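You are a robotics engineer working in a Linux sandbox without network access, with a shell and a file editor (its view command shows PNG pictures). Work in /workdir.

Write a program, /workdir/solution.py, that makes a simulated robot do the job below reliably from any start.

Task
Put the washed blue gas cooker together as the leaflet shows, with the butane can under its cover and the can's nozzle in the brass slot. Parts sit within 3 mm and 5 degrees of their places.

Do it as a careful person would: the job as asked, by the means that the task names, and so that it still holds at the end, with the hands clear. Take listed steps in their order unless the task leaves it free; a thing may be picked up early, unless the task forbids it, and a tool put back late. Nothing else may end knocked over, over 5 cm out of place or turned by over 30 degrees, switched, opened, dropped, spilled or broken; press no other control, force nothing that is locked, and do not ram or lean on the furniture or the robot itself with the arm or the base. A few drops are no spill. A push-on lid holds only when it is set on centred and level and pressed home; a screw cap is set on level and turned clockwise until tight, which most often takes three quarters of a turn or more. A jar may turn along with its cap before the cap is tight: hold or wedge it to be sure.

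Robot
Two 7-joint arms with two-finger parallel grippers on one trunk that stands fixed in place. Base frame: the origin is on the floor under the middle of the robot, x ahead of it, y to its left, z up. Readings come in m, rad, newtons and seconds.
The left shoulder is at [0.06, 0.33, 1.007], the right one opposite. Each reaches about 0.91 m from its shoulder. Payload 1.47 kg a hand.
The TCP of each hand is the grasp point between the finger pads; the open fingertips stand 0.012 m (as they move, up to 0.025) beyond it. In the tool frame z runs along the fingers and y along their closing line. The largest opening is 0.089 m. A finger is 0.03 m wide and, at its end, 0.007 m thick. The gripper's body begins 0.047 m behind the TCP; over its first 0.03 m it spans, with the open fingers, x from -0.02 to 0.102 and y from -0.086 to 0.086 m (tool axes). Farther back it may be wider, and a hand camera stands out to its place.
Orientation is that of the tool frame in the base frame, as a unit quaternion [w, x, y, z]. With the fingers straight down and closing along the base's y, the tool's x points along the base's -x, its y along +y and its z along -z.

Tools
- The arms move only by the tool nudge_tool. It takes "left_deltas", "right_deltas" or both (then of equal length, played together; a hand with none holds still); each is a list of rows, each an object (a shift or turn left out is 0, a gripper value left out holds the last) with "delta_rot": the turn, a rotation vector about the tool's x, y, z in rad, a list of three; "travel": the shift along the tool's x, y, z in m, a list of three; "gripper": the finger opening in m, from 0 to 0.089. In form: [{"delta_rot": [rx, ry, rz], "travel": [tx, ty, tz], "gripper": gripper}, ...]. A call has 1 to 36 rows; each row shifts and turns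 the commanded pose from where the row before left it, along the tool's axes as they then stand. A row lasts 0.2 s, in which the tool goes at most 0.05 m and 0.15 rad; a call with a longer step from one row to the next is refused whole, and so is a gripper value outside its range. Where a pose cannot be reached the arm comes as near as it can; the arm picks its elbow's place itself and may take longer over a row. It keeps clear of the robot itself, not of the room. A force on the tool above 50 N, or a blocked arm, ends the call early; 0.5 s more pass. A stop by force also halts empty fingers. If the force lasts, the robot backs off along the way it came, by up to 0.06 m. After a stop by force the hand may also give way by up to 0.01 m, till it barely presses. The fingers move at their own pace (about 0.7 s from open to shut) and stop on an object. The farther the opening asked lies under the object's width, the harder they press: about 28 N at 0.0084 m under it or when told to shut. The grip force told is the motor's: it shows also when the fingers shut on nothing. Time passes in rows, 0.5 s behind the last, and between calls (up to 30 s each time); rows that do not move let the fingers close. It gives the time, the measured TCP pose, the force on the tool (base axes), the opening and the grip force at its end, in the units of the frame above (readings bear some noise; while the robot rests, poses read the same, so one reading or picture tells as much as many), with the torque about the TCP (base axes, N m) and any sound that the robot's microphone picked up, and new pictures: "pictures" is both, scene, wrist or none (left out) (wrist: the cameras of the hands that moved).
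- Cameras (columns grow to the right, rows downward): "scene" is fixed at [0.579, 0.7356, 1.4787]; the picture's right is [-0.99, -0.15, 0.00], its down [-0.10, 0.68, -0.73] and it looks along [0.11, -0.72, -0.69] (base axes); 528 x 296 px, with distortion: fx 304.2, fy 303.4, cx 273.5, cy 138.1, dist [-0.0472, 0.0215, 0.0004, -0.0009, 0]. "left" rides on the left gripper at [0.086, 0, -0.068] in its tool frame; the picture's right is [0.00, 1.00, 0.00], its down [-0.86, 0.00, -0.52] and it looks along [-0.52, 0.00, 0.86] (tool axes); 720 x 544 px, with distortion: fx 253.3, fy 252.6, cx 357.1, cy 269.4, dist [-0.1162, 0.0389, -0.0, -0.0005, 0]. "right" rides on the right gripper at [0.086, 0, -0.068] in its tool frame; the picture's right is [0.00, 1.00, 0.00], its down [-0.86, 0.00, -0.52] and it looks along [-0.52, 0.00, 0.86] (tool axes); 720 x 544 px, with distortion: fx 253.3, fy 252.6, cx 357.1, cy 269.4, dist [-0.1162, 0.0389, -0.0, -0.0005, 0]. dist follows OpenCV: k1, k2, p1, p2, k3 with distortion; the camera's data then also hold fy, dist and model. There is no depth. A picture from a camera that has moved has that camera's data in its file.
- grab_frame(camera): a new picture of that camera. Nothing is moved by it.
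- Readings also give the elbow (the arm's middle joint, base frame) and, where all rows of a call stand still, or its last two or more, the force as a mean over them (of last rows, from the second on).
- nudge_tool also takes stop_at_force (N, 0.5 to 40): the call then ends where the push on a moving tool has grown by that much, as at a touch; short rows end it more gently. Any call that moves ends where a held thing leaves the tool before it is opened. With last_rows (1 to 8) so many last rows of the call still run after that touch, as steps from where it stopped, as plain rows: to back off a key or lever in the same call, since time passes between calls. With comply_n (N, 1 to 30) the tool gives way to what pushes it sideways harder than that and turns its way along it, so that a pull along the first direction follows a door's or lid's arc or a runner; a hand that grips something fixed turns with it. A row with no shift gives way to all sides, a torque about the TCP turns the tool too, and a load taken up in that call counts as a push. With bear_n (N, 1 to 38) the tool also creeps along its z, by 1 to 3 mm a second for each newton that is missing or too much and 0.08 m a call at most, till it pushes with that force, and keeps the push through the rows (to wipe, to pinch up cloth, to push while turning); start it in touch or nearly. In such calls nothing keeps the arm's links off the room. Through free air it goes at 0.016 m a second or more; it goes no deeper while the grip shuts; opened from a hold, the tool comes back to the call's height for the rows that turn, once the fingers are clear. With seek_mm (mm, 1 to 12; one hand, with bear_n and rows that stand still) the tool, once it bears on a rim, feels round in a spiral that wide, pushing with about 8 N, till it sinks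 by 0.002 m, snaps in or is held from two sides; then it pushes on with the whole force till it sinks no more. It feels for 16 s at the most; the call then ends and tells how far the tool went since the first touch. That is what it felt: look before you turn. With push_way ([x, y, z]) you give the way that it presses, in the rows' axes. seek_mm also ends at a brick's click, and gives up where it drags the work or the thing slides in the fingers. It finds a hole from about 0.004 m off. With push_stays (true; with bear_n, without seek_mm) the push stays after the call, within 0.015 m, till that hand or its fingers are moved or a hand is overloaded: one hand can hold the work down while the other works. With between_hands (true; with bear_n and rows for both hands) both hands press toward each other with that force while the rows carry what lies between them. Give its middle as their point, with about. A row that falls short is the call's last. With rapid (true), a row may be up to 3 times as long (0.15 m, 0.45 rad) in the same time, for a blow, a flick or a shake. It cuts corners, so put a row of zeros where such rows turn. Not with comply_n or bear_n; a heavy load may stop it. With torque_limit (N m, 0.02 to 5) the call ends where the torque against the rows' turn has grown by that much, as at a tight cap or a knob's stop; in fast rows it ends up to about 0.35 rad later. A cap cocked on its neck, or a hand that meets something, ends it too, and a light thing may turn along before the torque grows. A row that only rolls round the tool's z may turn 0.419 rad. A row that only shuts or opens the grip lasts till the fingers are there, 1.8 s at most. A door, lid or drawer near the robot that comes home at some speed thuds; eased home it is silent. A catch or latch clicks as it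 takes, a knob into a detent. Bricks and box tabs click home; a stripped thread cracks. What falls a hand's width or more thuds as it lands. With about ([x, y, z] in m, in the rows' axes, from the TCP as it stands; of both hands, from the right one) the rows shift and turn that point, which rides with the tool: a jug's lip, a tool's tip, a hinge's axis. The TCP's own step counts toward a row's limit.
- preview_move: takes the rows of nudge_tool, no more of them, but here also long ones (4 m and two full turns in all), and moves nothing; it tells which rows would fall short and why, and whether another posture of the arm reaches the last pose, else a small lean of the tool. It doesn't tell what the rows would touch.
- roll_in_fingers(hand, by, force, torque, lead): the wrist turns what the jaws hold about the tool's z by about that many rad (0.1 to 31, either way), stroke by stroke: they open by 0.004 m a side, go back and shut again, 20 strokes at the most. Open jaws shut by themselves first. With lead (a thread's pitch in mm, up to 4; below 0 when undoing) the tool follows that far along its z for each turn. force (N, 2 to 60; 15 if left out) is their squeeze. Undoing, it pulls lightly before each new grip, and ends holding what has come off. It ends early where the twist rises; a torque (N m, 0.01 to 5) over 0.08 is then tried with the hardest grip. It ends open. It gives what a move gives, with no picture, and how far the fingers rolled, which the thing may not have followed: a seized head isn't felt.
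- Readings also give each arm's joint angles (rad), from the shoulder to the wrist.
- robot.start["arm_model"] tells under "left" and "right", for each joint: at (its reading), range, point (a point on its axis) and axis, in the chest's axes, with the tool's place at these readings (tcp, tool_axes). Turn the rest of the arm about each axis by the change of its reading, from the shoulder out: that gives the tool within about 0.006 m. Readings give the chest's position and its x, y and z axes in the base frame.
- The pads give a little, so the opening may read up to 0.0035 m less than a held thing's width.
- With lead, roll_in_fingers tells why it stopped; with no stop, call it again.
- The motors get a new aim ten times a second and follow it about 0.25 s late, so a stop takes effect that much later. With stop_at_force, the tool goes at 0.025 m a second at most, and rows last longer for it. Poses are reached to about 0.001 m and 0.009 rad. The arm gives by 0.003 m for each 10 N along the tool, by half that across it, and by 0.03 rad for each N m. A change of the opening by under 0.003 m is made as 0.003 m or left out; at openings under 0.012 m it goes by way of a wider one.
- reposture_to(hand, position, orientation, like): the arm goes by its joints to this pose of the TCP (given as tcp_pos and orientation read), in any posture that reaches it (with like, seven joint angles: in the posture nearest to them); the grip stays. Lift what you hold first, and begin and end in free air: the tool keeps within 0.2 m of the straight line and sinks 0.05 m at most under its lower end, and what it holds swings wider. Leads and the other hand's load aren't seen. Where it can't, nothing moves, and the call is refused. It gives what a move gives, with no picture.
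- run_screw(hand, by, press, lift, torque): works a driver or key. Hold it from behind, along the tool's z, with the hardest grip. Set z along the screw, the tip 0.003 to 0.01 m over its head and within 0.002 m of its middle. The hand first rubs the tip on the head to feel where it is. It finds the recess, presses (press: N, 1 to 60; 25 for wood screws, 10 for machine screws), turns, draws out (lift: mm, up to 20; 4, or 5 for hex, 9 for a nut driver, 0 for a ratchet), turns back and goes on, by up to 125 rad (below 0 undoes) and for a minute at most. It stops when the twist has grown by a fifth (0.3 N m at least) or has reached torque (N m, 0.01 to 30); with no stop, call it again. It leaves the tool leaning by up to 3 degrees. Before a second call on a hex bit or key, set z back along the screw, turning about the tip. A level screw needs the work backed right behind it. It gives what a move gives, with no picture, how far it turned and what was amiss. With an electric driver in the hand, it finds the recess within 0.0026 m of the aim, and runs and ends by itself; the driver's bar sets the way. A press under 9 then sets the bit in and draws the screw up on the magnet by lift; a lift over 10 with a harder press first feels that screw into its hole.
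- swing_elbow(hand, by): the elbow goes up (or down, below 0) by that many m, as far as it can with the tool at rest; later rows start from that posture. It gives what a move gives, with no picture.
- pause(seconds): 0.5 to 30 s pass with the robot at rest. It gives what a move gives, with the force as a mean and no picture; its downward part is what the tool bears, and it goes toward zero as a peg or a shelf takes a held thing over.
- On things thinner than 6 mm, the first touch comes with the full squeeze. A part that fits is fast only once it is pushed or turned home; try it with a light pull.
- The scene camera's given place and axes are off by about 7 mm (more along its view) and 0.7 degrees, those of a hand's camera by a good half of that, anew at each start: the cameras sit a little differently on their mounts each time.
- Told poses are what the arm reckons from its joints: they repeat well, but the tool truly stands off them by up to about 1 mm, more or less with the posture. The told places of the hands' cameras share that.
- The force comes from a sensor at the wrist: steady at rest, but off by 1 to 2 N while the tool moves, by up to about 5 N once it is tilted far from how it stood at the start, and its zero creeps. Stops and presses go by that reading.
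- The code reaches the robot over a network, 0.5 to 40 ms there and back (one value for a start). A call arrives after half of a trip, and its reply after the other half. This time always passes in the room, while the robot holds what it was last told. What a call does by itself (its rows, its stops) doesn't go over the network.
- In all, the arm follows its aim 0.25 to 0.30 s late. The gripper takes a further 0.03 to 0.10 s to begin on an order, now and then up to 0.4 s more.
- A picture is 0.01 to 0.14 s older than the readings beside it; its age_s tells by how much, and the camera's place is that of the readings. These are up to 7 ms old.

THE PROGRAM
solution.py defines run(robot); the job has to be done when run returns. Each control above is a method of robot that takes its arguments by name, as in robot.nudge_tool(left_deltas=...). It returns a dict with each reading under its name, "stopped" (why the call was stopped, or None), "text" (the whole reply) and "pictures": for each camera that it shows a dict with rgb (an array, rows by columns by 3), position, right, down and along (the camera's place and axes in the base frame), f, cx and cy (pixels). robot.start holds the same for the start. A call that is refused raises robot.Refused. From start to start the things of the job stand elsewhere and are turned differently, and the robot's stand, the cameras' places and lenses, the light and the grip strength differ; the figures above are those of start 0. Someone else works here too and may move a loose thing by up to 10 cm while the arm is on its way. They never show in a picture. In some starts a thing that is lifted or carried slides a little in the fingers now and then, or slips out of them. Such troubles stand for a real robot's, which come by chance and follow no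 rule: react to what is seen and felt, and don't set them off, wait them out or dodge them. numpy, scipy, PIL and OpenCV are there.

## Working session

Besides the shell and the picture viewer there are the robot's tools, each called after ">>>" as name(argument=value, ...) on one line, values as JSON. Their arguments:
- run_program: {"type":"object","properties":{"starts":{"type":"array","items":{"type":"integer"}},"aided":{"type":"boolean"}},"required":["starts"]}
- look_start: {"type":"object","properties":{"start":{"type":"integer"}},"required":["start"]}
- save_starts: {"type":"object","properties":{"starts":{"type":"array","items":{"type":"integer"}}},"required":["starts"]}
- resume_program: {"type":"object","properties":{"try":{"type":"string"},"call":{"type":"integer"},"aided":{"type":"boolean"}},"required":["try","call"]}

Start 0 reads:
t: 0.0
left_tcp_pos: [0.3739, 0.1157, 1.1066]
left_orientation: [0.0, 0.0, 1.0, 0.0]
left_force: [0.0, 0.0, 0.0]
left_ft_torque: [0.0, 0.0, 0.0]
left_opening: 0.0889
left_gripper_force: 0.1
left_joint angles: [0.909, -0.335, -0.251, 1.967, -0.082, 1.501, -2.464]
left_elbow: [0.0401, 0.3762, 1.3]
right_tcp_pos: [0.4072, -0.2199, 1.0906]
right_orientation: [0.001, 0.0, 1.0, 0.001]
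right_force: [0.0, 0.0, 0.0]
right_ft_torque: [0.0, 0.0, 0.0]
right_opening: 0.0889
right_gripper_force: 0.1
right_joint angles: [1.374, -0.606, -0.764, 2.046, -0.405, 1.559, -2.433]
right_elbow: [0.0688, -0.4699, 1.27]
chest position: [0.0001, 0.0002, 1.0071]
chest axes: [[1.0, 0.0, 0.0], [0.0, 1.0, 0.0], [0.0, 0.0, 1.0]]
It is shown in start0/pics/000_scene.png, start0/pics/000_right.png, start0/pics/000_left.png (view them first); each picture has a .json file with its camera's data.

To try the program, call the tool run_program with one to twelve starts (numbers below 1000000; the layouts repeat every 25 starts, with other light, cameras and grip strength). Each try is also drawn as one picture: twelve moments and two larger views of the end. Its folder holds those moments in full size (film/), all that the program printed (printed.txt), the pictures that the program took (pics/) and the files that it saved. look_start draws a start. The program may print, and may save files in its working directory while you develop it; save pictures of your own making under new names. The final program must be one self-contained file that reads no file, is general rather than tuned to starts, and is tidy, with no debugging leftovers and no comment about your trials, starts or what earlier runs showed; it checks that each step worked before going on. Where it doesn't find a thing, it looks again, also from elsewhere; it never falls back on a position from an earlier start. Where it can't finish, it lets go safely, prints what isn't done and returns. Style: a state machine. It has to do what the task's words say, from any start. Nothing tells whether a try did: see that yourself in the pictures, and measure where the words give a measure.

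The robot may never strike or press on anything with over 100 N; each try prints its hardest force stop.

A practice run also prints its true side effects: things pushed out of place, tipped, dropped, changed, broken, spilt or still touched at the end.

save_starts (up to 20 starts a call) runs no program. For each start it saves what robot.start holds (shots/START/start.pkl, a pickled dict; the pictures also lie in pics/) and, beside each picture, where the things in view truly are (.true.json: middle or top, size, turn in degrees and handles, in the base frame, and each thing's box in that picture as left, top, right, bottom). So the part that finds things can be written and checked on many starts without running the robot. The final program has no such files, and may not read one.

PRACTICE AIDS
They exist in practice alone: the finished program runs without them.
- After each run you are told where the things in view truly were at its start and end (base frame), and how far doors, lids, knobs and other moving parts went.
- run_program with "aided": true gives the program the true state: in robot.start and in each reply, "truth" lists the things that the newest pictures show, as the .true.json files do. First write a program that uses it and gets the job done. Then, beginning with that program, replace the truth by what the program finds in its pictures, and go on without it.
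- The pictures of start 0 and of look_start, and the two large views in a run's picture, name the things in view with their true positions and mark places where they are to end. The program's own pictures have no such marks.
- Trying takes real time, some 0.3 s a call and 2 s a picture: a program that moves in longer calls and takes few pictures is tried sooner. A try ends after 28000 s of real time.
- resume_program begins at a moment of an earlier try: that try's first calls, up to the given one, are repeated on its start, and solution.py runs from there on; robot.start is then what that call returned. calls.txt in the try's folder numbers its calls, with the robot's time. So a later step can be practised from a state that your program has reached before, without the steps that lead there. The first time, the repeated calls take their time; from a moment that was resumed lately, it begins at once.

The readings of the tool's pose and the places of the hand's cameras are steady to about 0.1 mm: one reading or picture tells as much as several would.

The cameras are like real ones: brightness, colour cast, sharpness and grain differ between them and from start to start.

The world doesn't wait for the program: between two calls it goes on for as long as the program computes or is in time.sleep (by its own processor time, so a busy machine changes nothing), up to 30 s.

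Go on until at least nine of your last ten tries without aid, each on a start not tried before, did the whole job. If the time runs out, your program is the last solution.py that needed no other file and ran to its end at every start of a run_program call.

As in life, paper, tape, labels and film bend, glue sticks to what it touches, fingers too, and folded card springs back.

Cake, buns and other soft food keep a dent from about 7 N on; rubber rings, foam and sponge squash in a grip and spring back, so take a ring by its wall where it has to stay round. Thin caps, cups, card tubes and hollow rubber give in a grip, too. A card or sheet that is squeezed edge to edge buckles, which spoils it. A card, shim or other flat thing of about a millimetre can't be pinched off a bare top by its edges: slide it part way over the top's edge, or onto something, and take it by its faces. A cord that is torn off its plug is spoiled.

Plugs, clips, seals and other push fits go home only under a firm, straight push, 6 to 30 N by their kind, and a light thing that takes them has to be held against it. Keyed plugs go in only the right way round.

```bash
cd /workdir; ls -laR . | head -50; cat start0/pics/*.json; nproc; python3 --version
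```

```text
.:
total 16
drwxr-xr-x  4 agent agent 4096 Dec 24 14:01 .
drwxr-xr-x 22 root  root  4096 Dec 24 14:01 ..
drwxr-xr-x  2 agent agent 4096 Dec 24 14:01 pics
drwxr-xr-x  3 agent agent 4096 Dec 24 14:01 start0

./pics:
total 8
drwxr-xr-x 2 agent agent 4096 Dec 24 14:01 .
drwxr-xr-x 4 agent agent 4096 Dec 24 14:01 ..

./start0:
total 12
drwxr-xr-x 3 agent agent 4096 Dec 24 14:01 .
drwxr-xr-x 4 agent agent 4096 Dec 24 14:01 ..
drwxr-xr-x 2 agent agent 4096 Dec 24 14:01 pics

./start0/pics:
total 1212
drwxr-xr-x 2 agent agent   4096 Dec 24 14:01 .
drwxr-xr-x 3 agent agent   4096 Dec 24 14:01 ..
-rw-r--r-- 1 agent agent    270 Jan  1  1970 000_left.json
-rw-r--r-- 1 agent agent 499771 Jan  1  1970 000_left.png
-rw-r--r-- 1 agent agent    270 Jan  1  1970 000_right.json
-rw-r--r-- 1 agent agent 453372 Jan  1  1970 000_right.png
-rw-r--r-- 1 agent agent    277 Jan  1  1970 000_scene.json
-rw-r--r-- 1 agent agent 258974 Jan  1  1970 000_scene.png
{"position": [0.287, 0.117, 1.1742], "right": [-0.0007, 1.0, 0.0007], "down": [0.8553, 0.0002, 0.5181], "along": [0.5181, 0.0009, -0.8553], "f": 253.3, "cx": 357.1, "cy": 269.4, "fy": 252.6, "dist": [-0.1162, 0.0389, -0.0, -0.0005, 0], "model": "radial", "age_s": 0.048}{"position": [0.3203, -0.22, 1.1589], "right": [-0.0009, 1.0, 0.0016], "down": [0.8548, -0.0001, 0.519], "along": [0.519, 0.0018, -0.8548], "f": 253.3, "cx": 357.1, "cy": 269.4, "fy": 252.6, "dist": [-0.1162, 0.0389, -0.0, -0.0005, 0], "model": "radial", "age_s": 0.027}{"position": [0.579, 0.7356, 1.4787], "right": [-0.9894, -0.1455, 0.0], "down": [-0.1001, 0.6809, -0.7256], "along": [0.1055, -0.7178, -0.6882], "f": 304.2, "cx": 273.5, "cy": 138.1, "fy": 303.4, "dist": [-0.0472, 0.0215, 0.0004, -0.0009, 0], "model": "radial", "age_s": 0.066}2
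Python 3.13.15
```

View /workdir/start0/pics/000_scene.png

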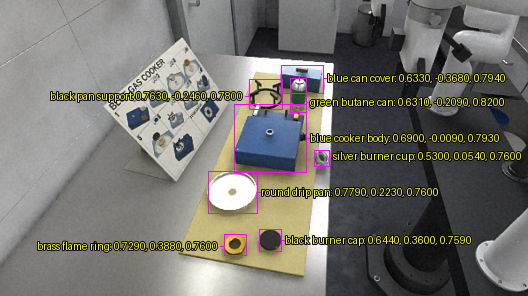

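View /workdir/start0/pics/000_right.png

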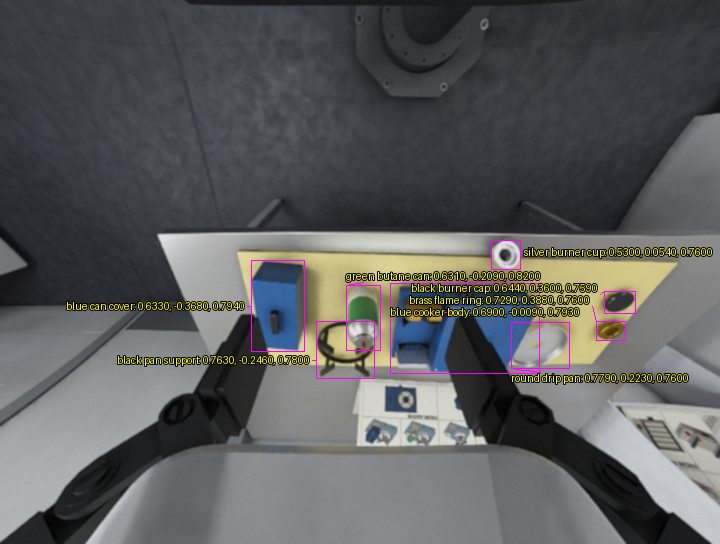

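View /workdir/start0/pics/000_left.png

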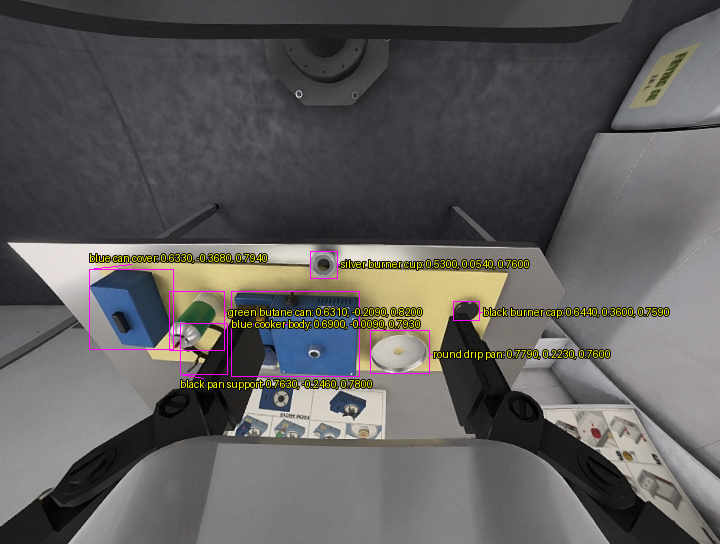

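>>> save_starts(starts=[0,1,2,3,4,5,6,7,8,9,10,11,12])

```text
shots/0: start.pkl, pics/000_scene.true.json, pics/000_right.true.json, pics/000_left.true.json
shots/1: start.pkl, pics/000_scene.true.json, pics/000_right.true.json, pics/000_left.true.json
shots/2: start.pkl, pics/000_scene.true.json, pics/000_right.true.json, pics/000_left.true.json
shots/3: start.pkl, pics/000_scene.true.json, pics/000_right.true.json, pics/000_left.true.json
shots/4: start.pkl, pics/000_scene.true.json, pics/000_right.true.json, pics/000_left.true.json
shots/5: start.pkl, pics/000_scene.true.json, pics/000_right.true.json, pics/000_left.true.json
shots/6: start.pkl, pics/000_scene.true.json, pics/000_right.true.json, pics/000_left.true.json
shots/7: start.pkl, pics/000_scene.true.json, pics/000_right.true.json, pics/000_left.true.json
shots/8: start.pkl, pics/000_scene.true.json, pics/000_right.true.json, pics/000_left.true.json
shots/9: start.pkl, pics/000_scene.true.json, pics/000_right.true.json, pics/000_left.true.json
shots/10: start.pkl, pics/000_scene.true.json, pics/000_right.true.json, pics/000_left.true.json
shots/11: start.pkl, pics/000_scene.true.json, pics/000_right.true.json, pics/000_left.true.json
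shots/12: start.pkl, pics/000_scene.true.json, pics/000_right.true.json, pics/000_left.true.json
```

>>> look_start(start=1)

```text
t: 0.0
left_tcp_pos: [0.3728, 0.2744, 1.127]
left_orientation: [0.0, 0.0, 1.0, 0.0]
left_force: [0.0, 0.0, 0.0]
left_ft_torque: [0.0, 0.0, 0.0]
left_opening: 0.0888
left_gripper_force: 0.1
left_joint angles: [1.101, -0.681, -0.583, 2.042, -0.356, 1.686, -2.557]
left_elbow: [0.018, 0.477, 1.2621]
right_tcp_pos: [0.4376, -0.1509, 1.0667]
right_orientation: [0.0, 0.001, 1.0, -0.001]
right_force: [0.0, 0.0, 0.0]
right_ft_torque: [0.0, 0.0, 0.0]
right_opening: 0.0888
right_gripper_force: 0.0
right_joint angles: [1.504, -0.363, -0.89, 1.967, -0.284, 1.417, -2.447]
right_elbow: [0.0959, -0.4058, 1.293]
chest position: [-0.0, 0.0001, 1.0071]
chest axes: [[1.0, 0.0, 0.0], [0.0, 1.0, 0.0], [0.0, 0.0, 1.0]]
pictures: runs/002_start1/pics/000_scene.png, runs/002_start1/pics/000_right.png, runs/002_start1/pics/000_left.png
```

>>> save_starts(starts=[13,14,15,16,17,18,19,20,21,22,23,24])

```text
shots/13: start.pkl, pics/000_scene.true.json, pics/000_right.true.json, pics/000_left.true.json
shots/14: start.pkl, pics/000_scene.true.json, pics/000_right.true.json, pics/000_left.true.json
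shots/15: start.pkl, pics/000_scene.true.json, pics/000_right.true.json, pics/000_left.true.json
shots/16: start.pkl, pics/000_scene.true.json, pics/000_right.true.json, pics/000_left.true.json
shots/17: start.pkl, pics/000_scene.true.json, pics/000_right.true.json, pics/000_left.true.json
shots/18: start.pkl, pics/000_scene.true.json, pics/000_right.true.json, pics/000_left.true.json
shots/19: start.pkl, pics/000_scene.true.json, pics/000_right.true.json, pics/000_left.true.json
shots/20: start.pkl, pics/000_scene.true.json, pics/000_right.true.json, pics/000_left.true.json
shots/21: start.pkl, pics/000_scene.true.json, pics/000_right.true.json, pics/000_left.true.json
shots/22: start.pkl, pics/000_scene.true.json, pics/000_right.true.json, pics/000_left.true.json
shots/23: start.pkl, pics/000_scene.true.json, pics/000_right.true.json, pics/000_left.true.json
shots/24: start.pkl, pics/000_scene.true.json, pics/000_right.true.json, pics/000_left.true.json
```

```bash
cd /workdir; ls -R shots/0 runs; cat shots/0/pics/000_scene.true.json; python3 -c "
import pickle
s=pickle.load(open('shots/0/start.pkl','rb'))
for k,v in s.items():
    if k=='pictures':
        for c,p in v.items(): print(c,{a:(b if a!='rgb' else b.shape) for a,b in p.items()})
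    else: print(k,repr(v))
"
```

```text
runs:
002_start1

runs/002_start1:
pics

runs/002_start1/pics:
000_left.json
000_left.png
000_right.json
000_right.png
000_scene.json
000_scene.png

shots/0:
pics
start.pkl

shots/0/pics:
000_left.json
000_left.png
000_left.true.json
000_right.json
000_right.png
000_right.true.json
000_scene.json
000_scene.png
000_scene.true.json
{"time_s": 0.0, "things": [{"name": "blue cooker body", "centre": [0.69, -0.009, 0.793], "size": [0.26, 0.208, 0.083], "yaw": -91.0, "tilt": 0, "foot_top_z": [0.752, 0.835], "box": [234, 104, 306, 172]}, {"name": "round drip pan", "centre": [0.779, 0.223, 0.76], "size": [0.141, 0.141, 0.016], "yaw": -91.0, "tilt": 0, "foot_top_z": [0.752, 0.768], "box": [208, 171, 257, 213]}, {"name": "black pan support", "centre": [0.763, -0.246, 0.78], "size": [0.131, 0.131, 0.057], "yaw": -91.0, "tilt": 0, "foot_top_z": [0.752, 0.809], "box": [249, 79, 282, 109]}, {"name": "silver burner cup", "centre": [0.53, 0.054, 0.76], "size": [0.052, 0.052, 0.024], "yaw": 78.0, "tilt": 35, "foot_top_z": [0.732, 0.788], "box": [314, 150, 329, 166]}, {"name": "brass flame ring", "centre": [0.729, 0.388, 0.76], "size": [0.054, 0.054, 0.017], "yaw": 160.0, "tilt": 0, "foot_top_z": [0.752, 0.769], "box": [224, 234, 246, 255]}, {"name": "black burner cap", "centre": [0.644, 0.36, 0.759], "size": [0.056, 0.056, 0.014], "yaw": 81.0, "tilt": 0, "foot_top_z": [0.752, 0.766], "box": [259, 229, 281, 251]}, {"name": "green butane can", "centre": [0.631, -0.209, 0.82], "size": [0.056, 0.056, 0.137], "yaw": 39.0, "tilt": 0, "foot_top_z": [0.752, 0.889], "box": [290, 78, 306, 112]}, {"name": "blue can cover", "centre": [0.633, -0.368, 0.794], "size": [0.076, 0.164, 0.084], "yaw": 84.0, "tilt": 0, "foot_top_z": [0.752, 0.836], "box": [281, 65, 323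, 93]}]}stopped None
text 't: 0.0\nleft_tcp_pos: [0.3739, 0.1157, 1.1066]\nleft_orientation: [0.0, 0.0, 1.0, 0.0]\nleft_force: [0.0, 0.0, 0.0]\nleft_ft_torque: [0.0, 0.0, 0.0]\nleft_opening: 0.0889\nleft_gripper_force: 0.1\nleft_joint angles: [0.909, -0.335, -0.251, 1.967, -0.082, 1.501, -2.464]\nleft_elbow: [0.0401, 0.3762, 1.3]\nright_tcp_pos: [0.4072, -0.2199, 1.0906]\nright_orientation: [0.001, 0.0, 1.0, 0.001]\nright_force: [0.0, 0.0, 0.0]\nright_ft_torque: [0.0, 0.0, 0.0]\nright_opening: 0.0889\nright_gripper_force: 0.1\nright_joint angles: [1.374, -0.606, -0.764, 2.046, -0.405, 1.559, -2.433]\nright_elbow: [0.0688, -0.4699, 1.27]\nchest position: [0.0001, 0.0002, 1.0071]\nchest axes: [[1.0, 0.0, 0.0], [0.0, 1.0, 0.0], [0.0, 0.0, 1.0]]'
t 0.0
left_tcp_pos [0.3739, 0.1157, 1.1066]
left_orientation [0.0, 0.0, 1.0, 0.0]
left_force [0.0, 0.0, 0.0]
left_ft_torque [0.0, 0.0, 0.0]
left_opening 0.0889
left_gripper_force 0.1
left_joint angles [0.909, -0.335, -0.251, 1.967, -0.082, 1.501, -2.464]
left_elbow [0.0401, 0.3762, 1.3]
right_tcp_pos [0.4072, -0.2199, 1.0906]
right_orientation [0.001, 0.0, 1.0, 0.001]
right_force [0.0, 0.0, 0.0]
right_ft_torque [0.0, 0.0, 0.0]
right_opening 0.0889
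right_gripper_force 0.1
right_joint angles [1.374, -0.606, -0.764, 2.046, -0.405, 1.559, -2.433]
right_elbow [0.0688, -0.4699, 1.27]
chest position [0.0001, 0.0002, 1.0071]
chest axes [[1.0, 0.0, 0.0], [0.0, 1.0, 0.0], [0.0, 0.0, 1.0]]
scene {'position': array([0.579 , 0.7356, 1.4787]), 'right': array([-0.9894, -0.1455,  0.    ]), 'down': array([-0.1001,  0.6809, -0.7256]), 'along': array([ 0.1055, -0.7178, -0.6882]), 'f': 304.2, 'cx': 273.5, 'cy': 138.1, 'fy': 303.4, 'dist': array([-0.0472,  0.0215,  0.0004, -0.0009,  0.    ]), 'model': 'radial', 'age_s': 0.066, 'rgb': (296, 528, 3)}
right {'position': array([ 0.3203, -0.22  ,  1.1589]), 'right': array([-9.0e-04,  1.0e+00,  1.6e-03]), 'down': array([ 8.548e-01, -1.000e-04,  5.190e-01]), 'along': array([ 0.519 ,  0.0018, -0.8548]), 'f': 253.3, 'cx': 357.1, 'cy': 269.4, 'fy': 252.6, 'dist': array([-0.1162,  0.0389, -0.    , -0.0005,  0.    ]), 'model': 'radial', 'age_s': 0.027, 'rgb': (544, 720, 3)}
left {'position': array([0.287 , 0.117 , 1.1742]), 'right': array([-7.e-04,  1.e+00,  7.e-04]), 'down': array([8.553e-01, 2.000e-04, 5.181e-01]), 'along': array([ 0.5181,  0.0009, -0.8553]), 'f': 253.3, 'cx': 357.1, 'cy': 269.4, 'fy': 252.6, 'dist': array([-0.1162,  0.0389, -0.    , -0.0005,  0.    ]), 'model': 'radial', 'age_s': 0.048, 'rgb': (544, 720, 3)}
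arm_model {'left': {'at': [0.90949, -0.33563, -0.25045, 1.96734, -0.08238, 1.50081, -2.46353], 'range': [[-3.05433, 3.05433], [-2.02458, 2.05949], [-3.05433, 3.05433], [-0.05236, 3.15905], [-3.05433, 3.05433], [-1.65806, 3.10669], [-3.05433, 3.05433]], 'point': [[0.06, 0.33, 0.0], [0.06, 0.33, 0.0], [0.0007, 0.4062, 0.2766], [0.0405, 0.3763, 0.2934], [0.3148, 0.1635, 0.3464], [0.3148, 0.1635, 0.3464], [0.3739, 0.1158, 0.2494]], 'axis': [[0.0, 0.0, -1.0], [0.7892, 0.6142, 0.0], [0.2023, -0.26, -0.9442], [0.6208, 0.7797, -0.0817], [-0.7768, 0.6258, 0.0703], [0.6274, 0.7787, 0.0004], [0.0, -0.0005, 1.0]], 'slides': [False, False, False, False, False, False, False], 'tcp': [0.3739, 0.1159, 0.0996], 'tool_axes': [[-1.0, 0.0002, 0.0], [0.0002, 1.0, 0.0005], [0.0, 0.0005, -1.0]]}, 'right': {'at': [1.37288, -0.60511, -0.76463, 2.04483, -0.40422, 1.55875, -2.43247], 'range': [[-3.05433, 3.05433], [-2.02458, 2.05949], [-3.05433, 3.05433], [-0.05236, 3.15905], [-3.05433, 3.05433], [-1.65806, 3.10669], [-3.05433, 3.05433]], 'point': [[0.06, -0.33, 0.0], [0.06, -0.33, 0.0], [0.0272, -0.4934, 0.241], [0.069, -0.47, 0.2625], [0.3493, -0.2697, 0.3302], [0.3493, -0.2697, 0.3302], [0.4071, -0.22, 0.2334]], 'axis': [[0.0, 0.0, 1.0], [-0.9805, 0.1967, 0.0], [-0.1119, -0.5578, 0.8224], [-0.5955, 0.7002, 0.3939], [0.7588, 0.6512, -0.0102], [-0.6512, 0.7589, 0.0006], [0.001, 0.0016, -1.0]], 'slides': [False, False, False, False, False, False, False], 'tcp': [0.4072, -0.2198, 0.0836], 'tool_axes': [[-1.0, 0.0, -0.001], [0.0, 1.0, 0.0016], [0.001, 0.0016, -1.0]]}}
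```

```bash
cd /workdir; mkdir -p v; python3 -c "
import json,pickle
from PIL import Image
import numpy as np
for s in range(25):
    T={}
    for c in ['scene','left','right']:
        for t in json.load(open(f'shots/{s}/pics/000_{c}.true.json'))['things']: T[t['name']]=t
    st=pickle.load(open(f'shots/{s}/start.pkl','rb'))
    print(s, st['scene']['position'], st['scene']['rgb'].shape, st['left']['rgb'].shape, st['left']['f'], st['chest position'])
    for n,t in T.items(): print('   ',n,t['centre'],t['size'],t['yaw'],t['tilt'],t['foot_top_z'])
" > v/truth.txt; head -100 v/truth.txt
python3 -c "
from PIL import Image
ims=[Image.open(f'/workdir/shots/{s}/pics/000_scene.png') for s in range(25)]
for k in range(2):
    W=Image.new('RGB',(528*3,296*4))
    for i in range(12):
        W.paste(ims[k*12+i],(528*(i%3),296*(i//3)))
    W.save(f'/workdir/v/scenes{k}.png')
"
```

```text
Traceback (most recent call last):
  File "<string>", line 10, in <module>
    print(s, st['scene']['position'], st['scene']['rgb'].shape, st['left']['rgb'].shape, st['left']['f'], st['chest position'])
             ~~^^^^^^^^^
KeyError: 'scene'
```

View /workdir/v/scenes0.png

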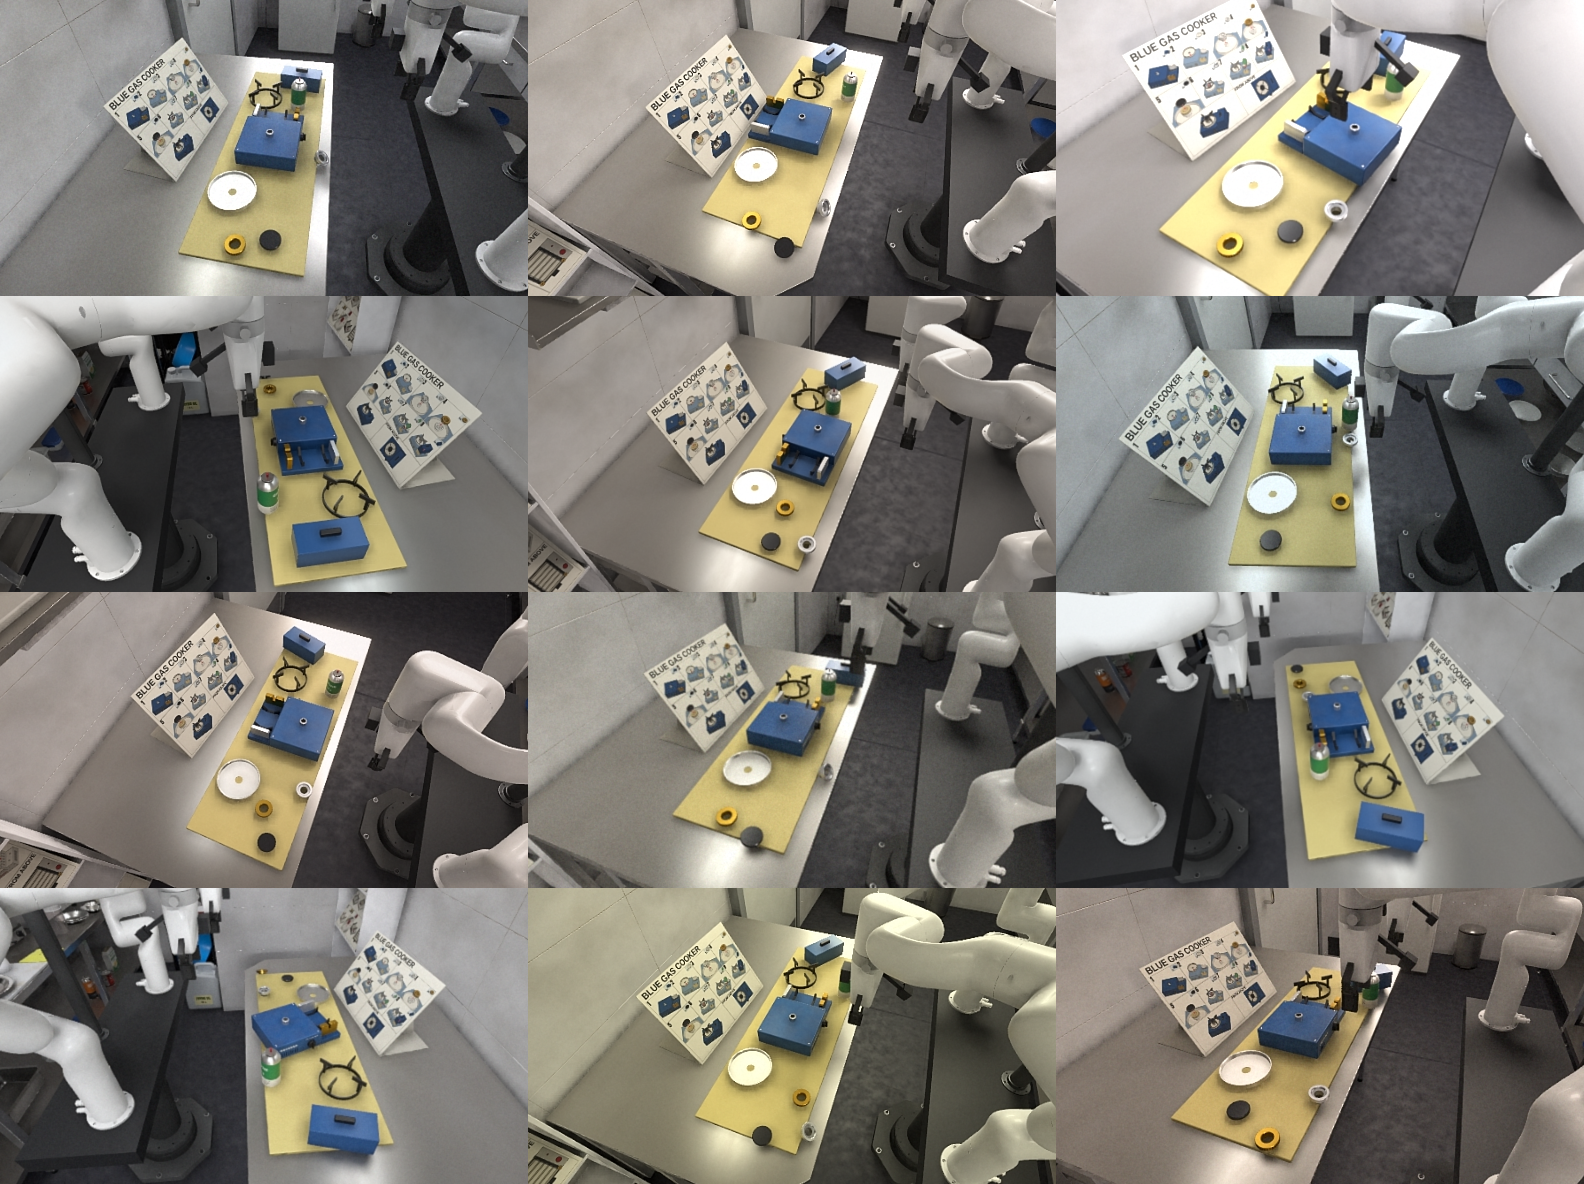

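```bash
cd /workdir; python3 -c "
import json,pickle
from PIL import Image
import numpy as np
A={}
for s in range(25):
    T={}
    for c in ['scene','left','right']:
        for t in json.load(open(f'shots/{s}/pics/000_{c}.true.json'))['things']: T[t['name']]=t
    st=pickle.load(open(f'shots/{s}/start.pkl','rb'))
    P=st['pictures']
    print(s, P['scene']['position'], P['scene']['rgb'].shape, P['left']['rgb'].shape, P['left']['f'],P['right']['f'],P['left']['dist'][:2], st['chest position'])
    for n,t in T.items(): A.setdefault(n,[]).append((s,t))
for n,L in A.items():
    print(n, set(tuple(t['size']) for s,t in L))
    print('   '+'; '.join(f\"{s}:{t['centre'][0]:.3f},{t['centre'][1]:.3f},{t['centre'][2]:.3f} y{t['yaw']:.0f} t{t['tilt']}\" for s,t in L))
"
```

```text
0 [0.579  0.7356 1.4787] (296, 528, 3) (544, 720, 3) 253.3 253.3 [-0.1162  0.0389] [0.0001, 0.0002, 1.0071]
1 [0.463  0.8209 1.5601] (296, 528, 3) (544, 720, 3) 253.3 253.3 [-0.1162  0.0389] [-0.0, 0.0001, 1.0071]
2 [0.2194 0.6045 1.4884] (296, 528, 3) (544, 720, 3) 253.3 253.3 [-0.1162  0.0389] [0.0001, -0.0001, 1.007]
3 [ 0.4011 -0.7377  1.4599] (296, 528, 3) (544, 720, 3) 253.3 253.3 [-0.1162  0.0389] [-0.0, 0.0, 1.007]
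4 [0.3525 0.8912 1.7891] (296, 528, 3) (544, 720, 3) 253.3 253.3 [-0.1162  0.0389] [-0.0, 0.0, 1.0071]
5 [0.5728 0.6276 1.5163] (296, 528, 3) (544, 720, 3) 253.3 253.3 [-0.1162  0.0389] [0.0001, 0.0, 1.0068]
6 [0.5243 0.6007 1.7221] (296, 528, 3) (544, 720, 3) 253.3 253.3 [-0.1162  0.0389] [0.0, -0.0, 1.007]
7 [0.2837 0.7544 1.4308] (296, 528, 3) (544, 720, 3) 253.3 253.3 [-0.1162  0.0389] [0.0001, -0.0001, 1.007]
8 [ 0.4852 -0.8078  1.5117] (296, 528, 3) (544, 720, 3) 253.3 253.3 [-0.1162  0.0389] [0.0, -0.0002, 1.0071]
9 [ 0.4773 -0.8441  1.4528] (296, 528, 3) (544, 720, 3) 253.3 253.3 [-0.1162  0.0389] [-0.0001, -0.0, 1.0069]
10 [0.4094 0.6717 1.6006] (296, 528, 3) (544, 720, 3) 253.3 253.3 [-0.1162  0.0389] [-0.0002, -0.0001, 1.0072]
11 [0.2846 0.7302 1.386 ] (296, 528, 3) (544, 720, 3) 253.3 253.3 [-0.1162  0.0389] [0.0, 0.0001, 1.0071]
12 [0.339  0.6837 1.9326] (296, 528, 3) (544, 720, 3) 253.3 253.3 [-0.1162  0.0389] [0.0, 0.0, 1.0069]
13 [-0.1294  0.8264  2.3064] (296, 528, 3) (544, 720, 3) 253.3 253.3 [-0.1162  0.0389] [0.0001, -0.0001, 1.0069]
14 [0.3293 0.1485 1.8695] (296, 528, 3) (544, 720, 3) 253.3 253.3 [-0.1162  0.0389] [-0.0001, 0.0, 1.0072]
15 [0.0592 0.9408 1.7475] (296, 528, 3) (544, 720, 3) 253.3 253.3 [-0.1162  0.0389] [-0.0001, 0.0, 1.007]
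16 [0.4767 0.7429 1.4859] (296, 528, 3) (544, 720, 3) 253.3 253.3 [-0.1162  0.0389] [-0.0001, -0.0001, 1.007]
17 [0.2991 0.712  1.6776] (296, 528, 3) (544, 720, 3) 253.3 253.3 [-0.1162  0.0389] [-0.0002, 0.0, 1.0071]
18 [0.1642 0.5542 1.3968] (296, 528, 3) (544, 720, 3) 253.3 253.3 [-0.1162  0.0389] [0.0, -0.0, 1.0072]
19 [0.2602 0.782  1.927 ] (296, 528, 3) (544, 720, 3) 253.3 253.3 [-0.1162  0.0389] [0.0, -0.0, 1.007]
20 [0.2516 0.7789 1.4067] (296, 528, 3) (544, 720, 3) 253.3 253.3 [-0.1162  0.0389] [-0.0, 0.0001, 1.0069]
21 [ 0.0538 -1.0245  2.2604] (296, 528, 3) (544, 720, 3) 253.3 253.3 [-0.1162  0.0389] [-0.0001, 0.0, 1.0071]
22 [0.1834 0.9072 1.676 ] (296, 528, 3) (544, 720, 3) 253.3 253.3 [-0.1162  0.0389] [-0.0001, -0.0, 1.0069]
23 [-0.0186  1.2097  1.8032] (296, 528, 3) (544, 720, 3) 253.3 253.3 [-0.1162  0.0389] [-0.0001, 0.0, 1.007]
24 [ 0.4218 -0.7577  1.5946] (296, 528, 3) (544, 720, 3) 253.3 253.3 [-0.1162  0.0389] [-0.0001, -0.0, 1.0069]
blue cooker body {(0.26, 0.208, 0.083)}
   0:0.690,-0.009,0.793 y-91 t0; 1:0.739,0.117,0.793 y2 t0; 2:0.552,-0.058,0.793 y-6 t2; 3:0.593,-0.021,0.793 y-91 t0; 4:0.679,0.008,0.793 y88 t0; 5:0.651,-0.110,0.793 y-90 t0; 6:0.675,0.030,0.793 y1 t0; 7:0.601,-0.010,0.793 y-90 t0; 8:0.651,-0.060,0.793 y-90 t0; 9:0.629,-0.068,0.793 y22 t0; 10:0.647,0.004,0.793 y-91 t0; 11:0.645,-0.056,0.793 y-91 t0; 12:0.614,-0.092,0.793 y176 t0; 13:0.552,0.092,0.793 y-90 t0; 14:0.651,-0.010,0.793 y-90 t0; 15:0.554,0.043,0.794 y-14 t2; 16:0.642,-0.026,0.793 y87 t0; 17:0.686,-0.038,0.793 y-180 t0; 18:0.643,-0.062,0.793 y-90 t0; 19:0.684,0.098,0.793 y-92 t0; 20:0.602,-0.011,0.793 y-90 t0; 21:0.550,-0.059,0.793 y-90 t0; 22:0.602,-0.074,0.793 y-90 t0; 23:0.601,-0.110,0.793 y-90 t0; 24:0.651,-0.060,0.793 y-90 t0
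round drip pan {(0.141, 0.141, 0.016)}
   0:0.779,0.223,0.760 y-91 t0; 1:0.785,0.325,0.760 y-90 t0; 2:0.662,0.179,0.760 y-77 t0; 3:0.680,0.213,0.760 y-91 t0; 4:0.785,0.225,0.760 y-90 t0; 5:0.735,0.125,0.760 y-90 t0; 6:0.768,0.287,0.760 y-91 t0; 7:0.652,0.220,0.760 y104 t0; 8:0.735,0.175,0.760 y-90 t0; 9:0.735,0.175,0.760 y-90 t0; 10:0.734,0.238,0.760 y-91 t0; 11:0.733,0.178,0.760 y-91 t0; 12:0.715,0.191,0.760 y-3 t0; 13:0.636,0.327,0.760 y-90 t0; 14:0.735,0.225,0.760 y-90 t0; 15:0.675,0.282,0.760 y-89 t0; 16:0.785,0.225,0.760 y-90 t0; 17:0.793,0.189,0.760 y-93 t0; 18:0.728,0.173,0.760 y-90 t0; 19:0.777,0.329,0.760 y-92 t0; 20:0.672,0.233,0.760 y120 t0; 21:0.636,0.176,0.760 y-90 t0; 22:0.686,0.161,0.760 y-90 t0; 23:0.685,0.125,0.760 y-90 t0; 24:0.735,0.175,0.760 y-90 t0
black pan support {(0.131, 0.131, 0.057)}
   0:0.763,-0.246,0.780 y-91 t0; 1:0.754,-0.119,0.780 y-81 t0; 2:0.680,-0.295,0.780 y-90 t0; 3:0.670,-0.257,0.780 y-91 t0; 4:0.780,-0.245,0.780 y-90 t0; 5:0.742,-0.343,0.780 y81 t0; 6:0.754,-0.183,0.780 y-91 t0; 7:0.680,-0.245,0.780 y-90 t0; 8:0.730,-0.295,0.780 y-90 t0; 9:0.730,-0.295,0.780 y-90 t0; 10:0.722,-0.232,0.780 y-91 t0; 11:0.721,-0.292,0.780 y-91 t0; 12:0.730,-0.295,0.780 y-90 t0; 13:0.631,-0.143,0.780 y-90 t0; 14:0.705,-0.228,0.780 y0 t0; 15:0.679,-0.188,0.780 y-89 t0; 16:0.780,-0.245,0.780 y-90 t0; 17:0.776,-0.251,0.780 y-91 t0; 18:0.721,-0.297,0.780 y-90 t0; 19:0.753,-0.140,0.780 y-92 t0; 20:0.681,-0.246,0.780 y-90 t0; 21:0.627,-0.294,0.780 y-90 t0; 22:0.681,-0.309,0.780 y-90 t0; 23:0.680,-0.345,0.780 y-90 t0; 24:0.730,-0.295,0.780 y-90 t0
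silver burner cup {(0.052, 0.052, 0.024)}
   0:0.530,0.054,0.760 y78 t35; 1:0.530,0.398,0.761 y-80 t59; 2:0.451,0.155,0.764 y-57 t0; 3:0.449,0.167,0.764 y79 t0; 4:0.553,0.358,0.764 y-176 t0; 5:0.503,-0.081,0.764 y83 t0; 6:0.555,0.247,0.764 y84 t0; 7:0.429,0.157,0.761 y-102 t59; 8:0.575,0.120,0.764 y-90 t0; 9:0.530,0.206,0.764 y-166 t0; 10:0.491,0.378,0.760 y169 t34; 11:0.506,0.207,0.764 y138 t0; 12:0.487,0.105,0.759 y-63 t28; 13:0.407,0.321,0.764 y-100 t0; 14:0.479,0.250,0.761 y158 t59; 15:0.452,0.291,0.764 y159 t0; 16:0.578,0.427,0.764 y-174 t0; 17:0.552,0.178,0.764 y80 t0; 18:0.497,0.158,0.764 y167 t0; 19:0.587,0.290,0.764 y51 t0; 20:0.511,0.177,0.764 y1 t0; 21:0.380,0.052,0.761 y-115 t59; 22:0.436,0.129,0.758 y-150 t25; 23:0.472,0.068,0.764 y15 t0; 24:0.501,0.193,0.764 y140 t0
brass flame ring {(0.054, 0.054, 0.017)}
   0:0.729,0.388,0.760 y160 t0; 1:0.710,0.511,0.760 y140 t0; 2:0.603,0.335,0.760 y-176 t0; 3:0.533,0.317,0.760 y89 t0; 4:0.661,0.264,0.760 y-87 t0; 5:0.538,0.154,0.760 y-102 t0; 6:0.653,0.348,0.760 y75 t0; 7:0.623,0.392,0.760 y106 t0; 8:0.550,0.218,0.760 y143 t0; 9:0.530,0.395,0.755 y150 t24; 10:0.541,0.286,0.760 y37 t0; 11:0.566,0.362,0.760 y-14 t0; 12:0.539,0.227,0.760 y87 t0; 13:0.462,0.447,0.760 y19 t0; 14:0.576,0.321,0.760 y-165 t0; 15:0.490,0.467,0.760 y-30 t0; 16:0.597,0.260,0.760 y-21 t0; 17:0.626,0.256,0.760 y-91 t0; 18:0.568,0.208,0.760 y-90 t0; 19:0.618,0.370,0.760 y-92 t0; 20:0.511,0.269,0.760 y16 t0; 21:0.493,0.393,0.756 y-87 t28; 22:0.542,0.287,0.760 y11 t0; 23:0.493,0.168,0.760 y-173 t0; 24:0.532,0.356,0.760 y82 t0
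black burner cap {(0.056, 0.056, 0.014)}
   0:0.644,0.360,0.759 y81 t0; 1:0.594,0.546,0.750 y154 t11; 2:0.513,0.245,0.759 y-57 t0; 3:0.524,0.431,0.754 y-127 t29; 4:0.653,0.383,0.759 y30 t0; 5:0.719,0.270,0.759 y-65 t0; 6:0.607,0.440,0.759 y-16 t0; 7:0.537,0.421,0.759 y117 t0; 8:0.548,0.333,0.759 y-62 t0; 9:0.643,0.313,0.759 y-4 t0; 10:0.607,0.431,0.759 y34 t0; 11:0.672,0.312,0.759 y-7 t0; 12:0.562,0.330,0.759 y-145 t0; 13:0.564,0.461,0.759 y91 t0; 14:0.612,0.439,0.755 y-122 t32; 15:0.617,0.408,0.759 y65 t0; 16:0.705,0.392,0.759 y102 t0; 17:0.676,0.382,0.759 y69 t0; 18:0.609,0.288,0.759 y75 t0; 19:0.634,0.476,0.759 y52 t0; 20:0.543,0.445,0.750 y-12 t12; 21:0.507,0.262,0.759 y-33 t0; 22:0.680,0.289,0.759 y81 t0; 23:0.513,0.304,0.759 y-1 t0; 24:0.637,0.340,0.759 y23 t0
green butane can {(0.056, 0.056, 0.137)}
   0:0.631,-0.209,0.820 y39 t0; 1:0.584,-0.117,0.820 y101 t0; 2:0.507,-0.305,0.820 y13 t0; 3:0.452,-0.246,0.820 y77 t0; 4:0.665,-0.187,0.820 y12 t0; 5:0.503,-0.165,0.820 y-9 t0; 6:0.579,-0.175,0.820 y146 t0; 7:0.531,-0.227,0.820 y-41 t0; 8:0.566,-0.240,0.820 y-172 t0; 9:0.522,-0.268,0.820 y-78 t0; 10:0.527,-0.201,0.820 y-55 t0; 11:0.496,-0.268,0.820 y92 t0; 12:0.507,-0.309,0.820 y85 t0; 13:0.438,-0.147,0.820 y166 t0; 14:0.539,-0.243,0.820 y-140 t0; 15:0.462,-0.163,0.820 y-105 t0; 16:0.584,-0.219,0.820 y-176 t0; 17:0.656,-0.257,0.820 y-67 t0; 18:0.558,-0.293,0.820 y-4 t0; 19:0.625,-0.098,0.820 y-150 t0; 20:0.497,-0.248,0.820 y-26 t0; 21:0.413,-0.260,0.820 y-10 t0; 22:0.474,-0.260,0.820 y-74 t0; 23:0.515,-0.355,0.820 y179 t0; 24:0.562,-0.279,0.820 y-49 t0
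blue can cover {(0.076, 0.164, 0.084)}
   0:0.633,-0.368,0.794 y84 t0; 1:0.721,-0.316,0.794 y162 t0; 2:0.603,-0.465,0.794 y3 t0; 3:0.578,-0.391,0.794 y-91 t0; 4:0.690,-0.420,0.794 y150 t0; 5:0.567,-0.460,0.794 y-142 t0; 6:0.758,-0.352,0.794 y-109 t0; 7:0.501,-0.394,0.794 y92 t0; 8:0.716,-0.463,0.794 y-113 t0; 9:0.686,-0.468,0.794 y75 t0; 10:0.673,-0.404,0.794 y147 t0; 11:0.535,-0.403,0.794 y128 t0; 12:0.573,-0.417,0.794 y86 t0; 13:0.459,-0.286,0.794 y3 t0; 14:0.569,-0.418,0.794 y157 t0; 15:0.619,-0.345,0.794 y-67 t0; 16:0.683,-0.404,0.794 y-92 t0; 17:0.731,-0.416,0.794 y-66 t0; 18:0.578,-0.453,0.794 y-75 t0; 19:0.732,-0.303,0.794 y-71 t0; 20:0.634,-0.371,0.794 y92 t0; 21:0.482,-0.422,0.794 y-7 t0; 22:0.495,-0.453,0.794 y96 t0; 23:0.516,-0.501,0.794 y66 t0; 24:0.531,-0.437,0.794 y8 t0
yellow prep board {(0.88, 0.32, 0.012)}
   2:0.610,-0.060,0.746 y-90 t0; 3:0.602,-0.021,0.746 y-91 t0; 4:0.710,-0.010,0.746 y-90 t0; 5:0.660,-0.110,0.746 y-90 t0; 7:0.610,-0.010,0.746 y-90 t0; 8:0.660,-0.060,0.746 y-90 t0; 10:0.656,0.004,0.746 y-91 t0; 11:0.654,-0.056,0.746 y-91 t0; 12:0.660,-0.060,0.746 y-90 t0; 13:0.561,0.092,0.746 y-90 t0; 14:0.660,-0.010,0.746 y-90 t0; 15:0.605,0.045,0.746 y-89 t0; 16:0.710,-0.010,0.746 y-90 t0; 18:0.652,-0.062,0.746 y-90 t0; 21:0.559,-0.059,0.746 y-90 t0; 23:0.610,-0.110,0.746 y-90 t0
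```

```bash
cd /workdir; python3 -c "
from PIL import Image
im=Image.open('shots/2/pics/000_scene.png').crop((50,0,400,296)).resize((1400,1184),Image.LANCZOS); im.save('v/a.png')
"; python3 -c "import scipy,cv2,numpy;print(scipy.__version__,cv2.__version__,numpy.__version__)"; pip list 2>/dev/null; free -g; which gcc g++ cc
```

```text
1.16.1 4.12.0 2.3.5
               total        used        free      shared  buff/cache   available
Mem:               3           0           3           0           0           3
Swap:              0           0           0which: no gcc in (/usr/local/sbin:/usr/local/bin:/usr/sbin:/usr/bin:/sbin:/bin)
which: no g++ in (/usr/local/sbin:/usr/local/bin:/usr/sbin:/usr/bin:/sbin:/bin)
which: no cc in (/usr/local/sbin:/usr/local/bin:/usr/sbin:/usr/bin:/sbin:/bin)
```

View /workdir/v/a.png

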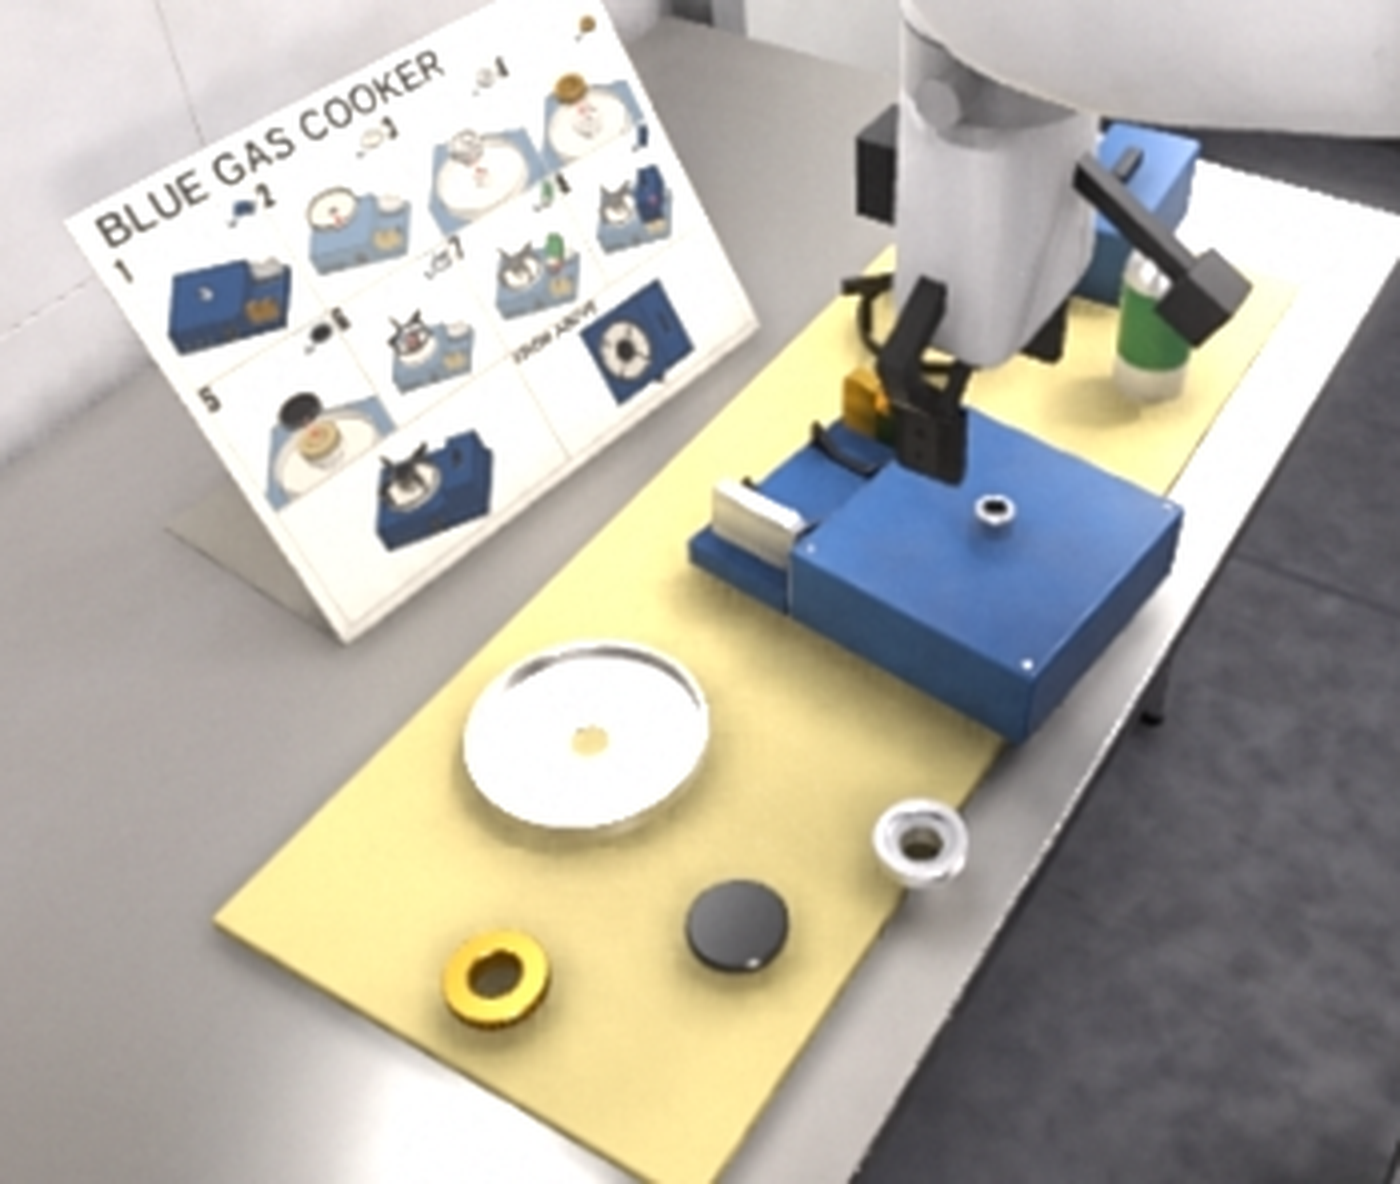

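```bash
cd /workdir; mkdir -p dev; cat > dev/xlib.py <<'EOF'
import numpy as np, time
from scipy.spatial.transform import Rotation as Rot

def quat2R(q): return Rot.from_quat([q[1],q[2],q[3],q[0]]).as_matrix()
def R2quat(R):
    q=Rot.from_matrix(R).as_quat(); return [float(q[3]),float(q[0]),float(q[1]),float(q[2])]
def rv(v): return Rot.from_rotvec(v).as_matrix()
def Rz(a): return rv([0,0,a])
def Ry(a): return rv([0,a,0])
def Rx(a): return rv([a,0,0])
DOWN=np.diag([-1.,1,-1])
CAM_P=np.array([0.086,0,-0.068])
CAM_R=np.array([[0,1,0],[-0.855,0,-0.5185],[-0.5185,0,0.855]]).T  # columns right, down, along
class X:
    def __init__(s,robot):
        s.r=robot; s.last=robot.start; s.truth={}
        s.note(robot.start)
    def note(s,r):
        s.last=r
        for t in (r.get('truth') or {}).get('things',[]) if isinstance(r.get('truth'),dict) else (r.get('truth') or []):
            s.truth[t['name']]=t
        return r
    def pose(s,h): return np.array(s.last[h+'_tcp_pos']),quat2R(s.last[h+'_orientation'])
    def rows(s,h,p,R,step=0.045,grip=None,astep=0.14):
        p0,R0=s.pose(h)
        w=Rot.from_matrix(R0.T@R).as_rotvec()
        n=int(max(1,np.ceil(np.linalg.norm(p-p0)/step),np.ceil(np.linalg.norm(w)/astep)))
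        out=[]
        for i in range(n):
            Ri=R0@rv(w*i/n)
            row={'travel':[float(v) for v in Ri.T@(p-p0)/n],'delta_rot':[float(v) for v in w/n]}
            if grip is not None: row['gripper']=float(grip)
            out.append(row)
        return out
    def go(s,h,p,R=None,step=0.045,grip=None,pictures=None,**kw):
        p=np.array(p,float)
        if R is None: R=s.pose(h)[1]
        rows=s.rows(h,p,R,step,grip)
        while rows:
            a={h+'_deltas':rows[:36]}; rows=rows[36:]
            if pictures and not rows: a['pictures']=pictures
            r=s.note(s.r.nudge_tool(**a,**kw))
            if r['stopped']: break
        p1,R1=s.pose(h)
        print('go',h,np.round(p,4),'err',np.round((p1-p)*1000,1),round(np.degrees(np.linalg.norm(Rot.from_matrix(R.T@R1).as_rotvec())),2),'F',r[h+'_force'],'open',r[h+'_opening'],r['stopped'],'q',r[h+'_joint angles'])
        return r
    def grip(s,h,w,**kw):
        r=s.note(s.r.nudge_tool(**{h+'_deltas':[{'gripper':float(w)}]},**kw))
        print('grip',h,w,'->',r[h+'_opening'],r[h+'_gripper_force'],r[h+'_force'],r['stopped'])
        return r
    def look(s,h,target,dist,R,**kw):
        """camera's optical axis through target"""
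        p=np.array(target)-R@CAM_R[:,2]*dist-R@CAM_P
        return s.go(h,p,R,pictures='wrist',**kw)
EOF
cat > dev/e1.py <<'EOF'
def run(robot):
    x=X(robot)
    print(robot.start.get('truth'))
    print([m for m in dir(robot) if not m.startswith('_')])
    x.go('right',[0.35,-0.4,1.05],DOWN)
    r=x.go('left',[0.55,0.0,1.08],Ry(-0.4)@DOWN,pictures='both')
    print(r.keys()); print(r['text'])
    r=x.go('left',[0.68,-0.05,1.05],Ry(-0.4)@DOWN,pictures='wrist')
    r=x.go('left',[0.55,-0.05,0.98],DOWN,pictures='wrist')
    r=x.go('left',[0.55,-0.05,0.98],Ry(0.4)@DOWN,pictures='wrist')
EOF
cat dev/xlib.py dev/e1.py > solution.py
```

```text
(no output)
```

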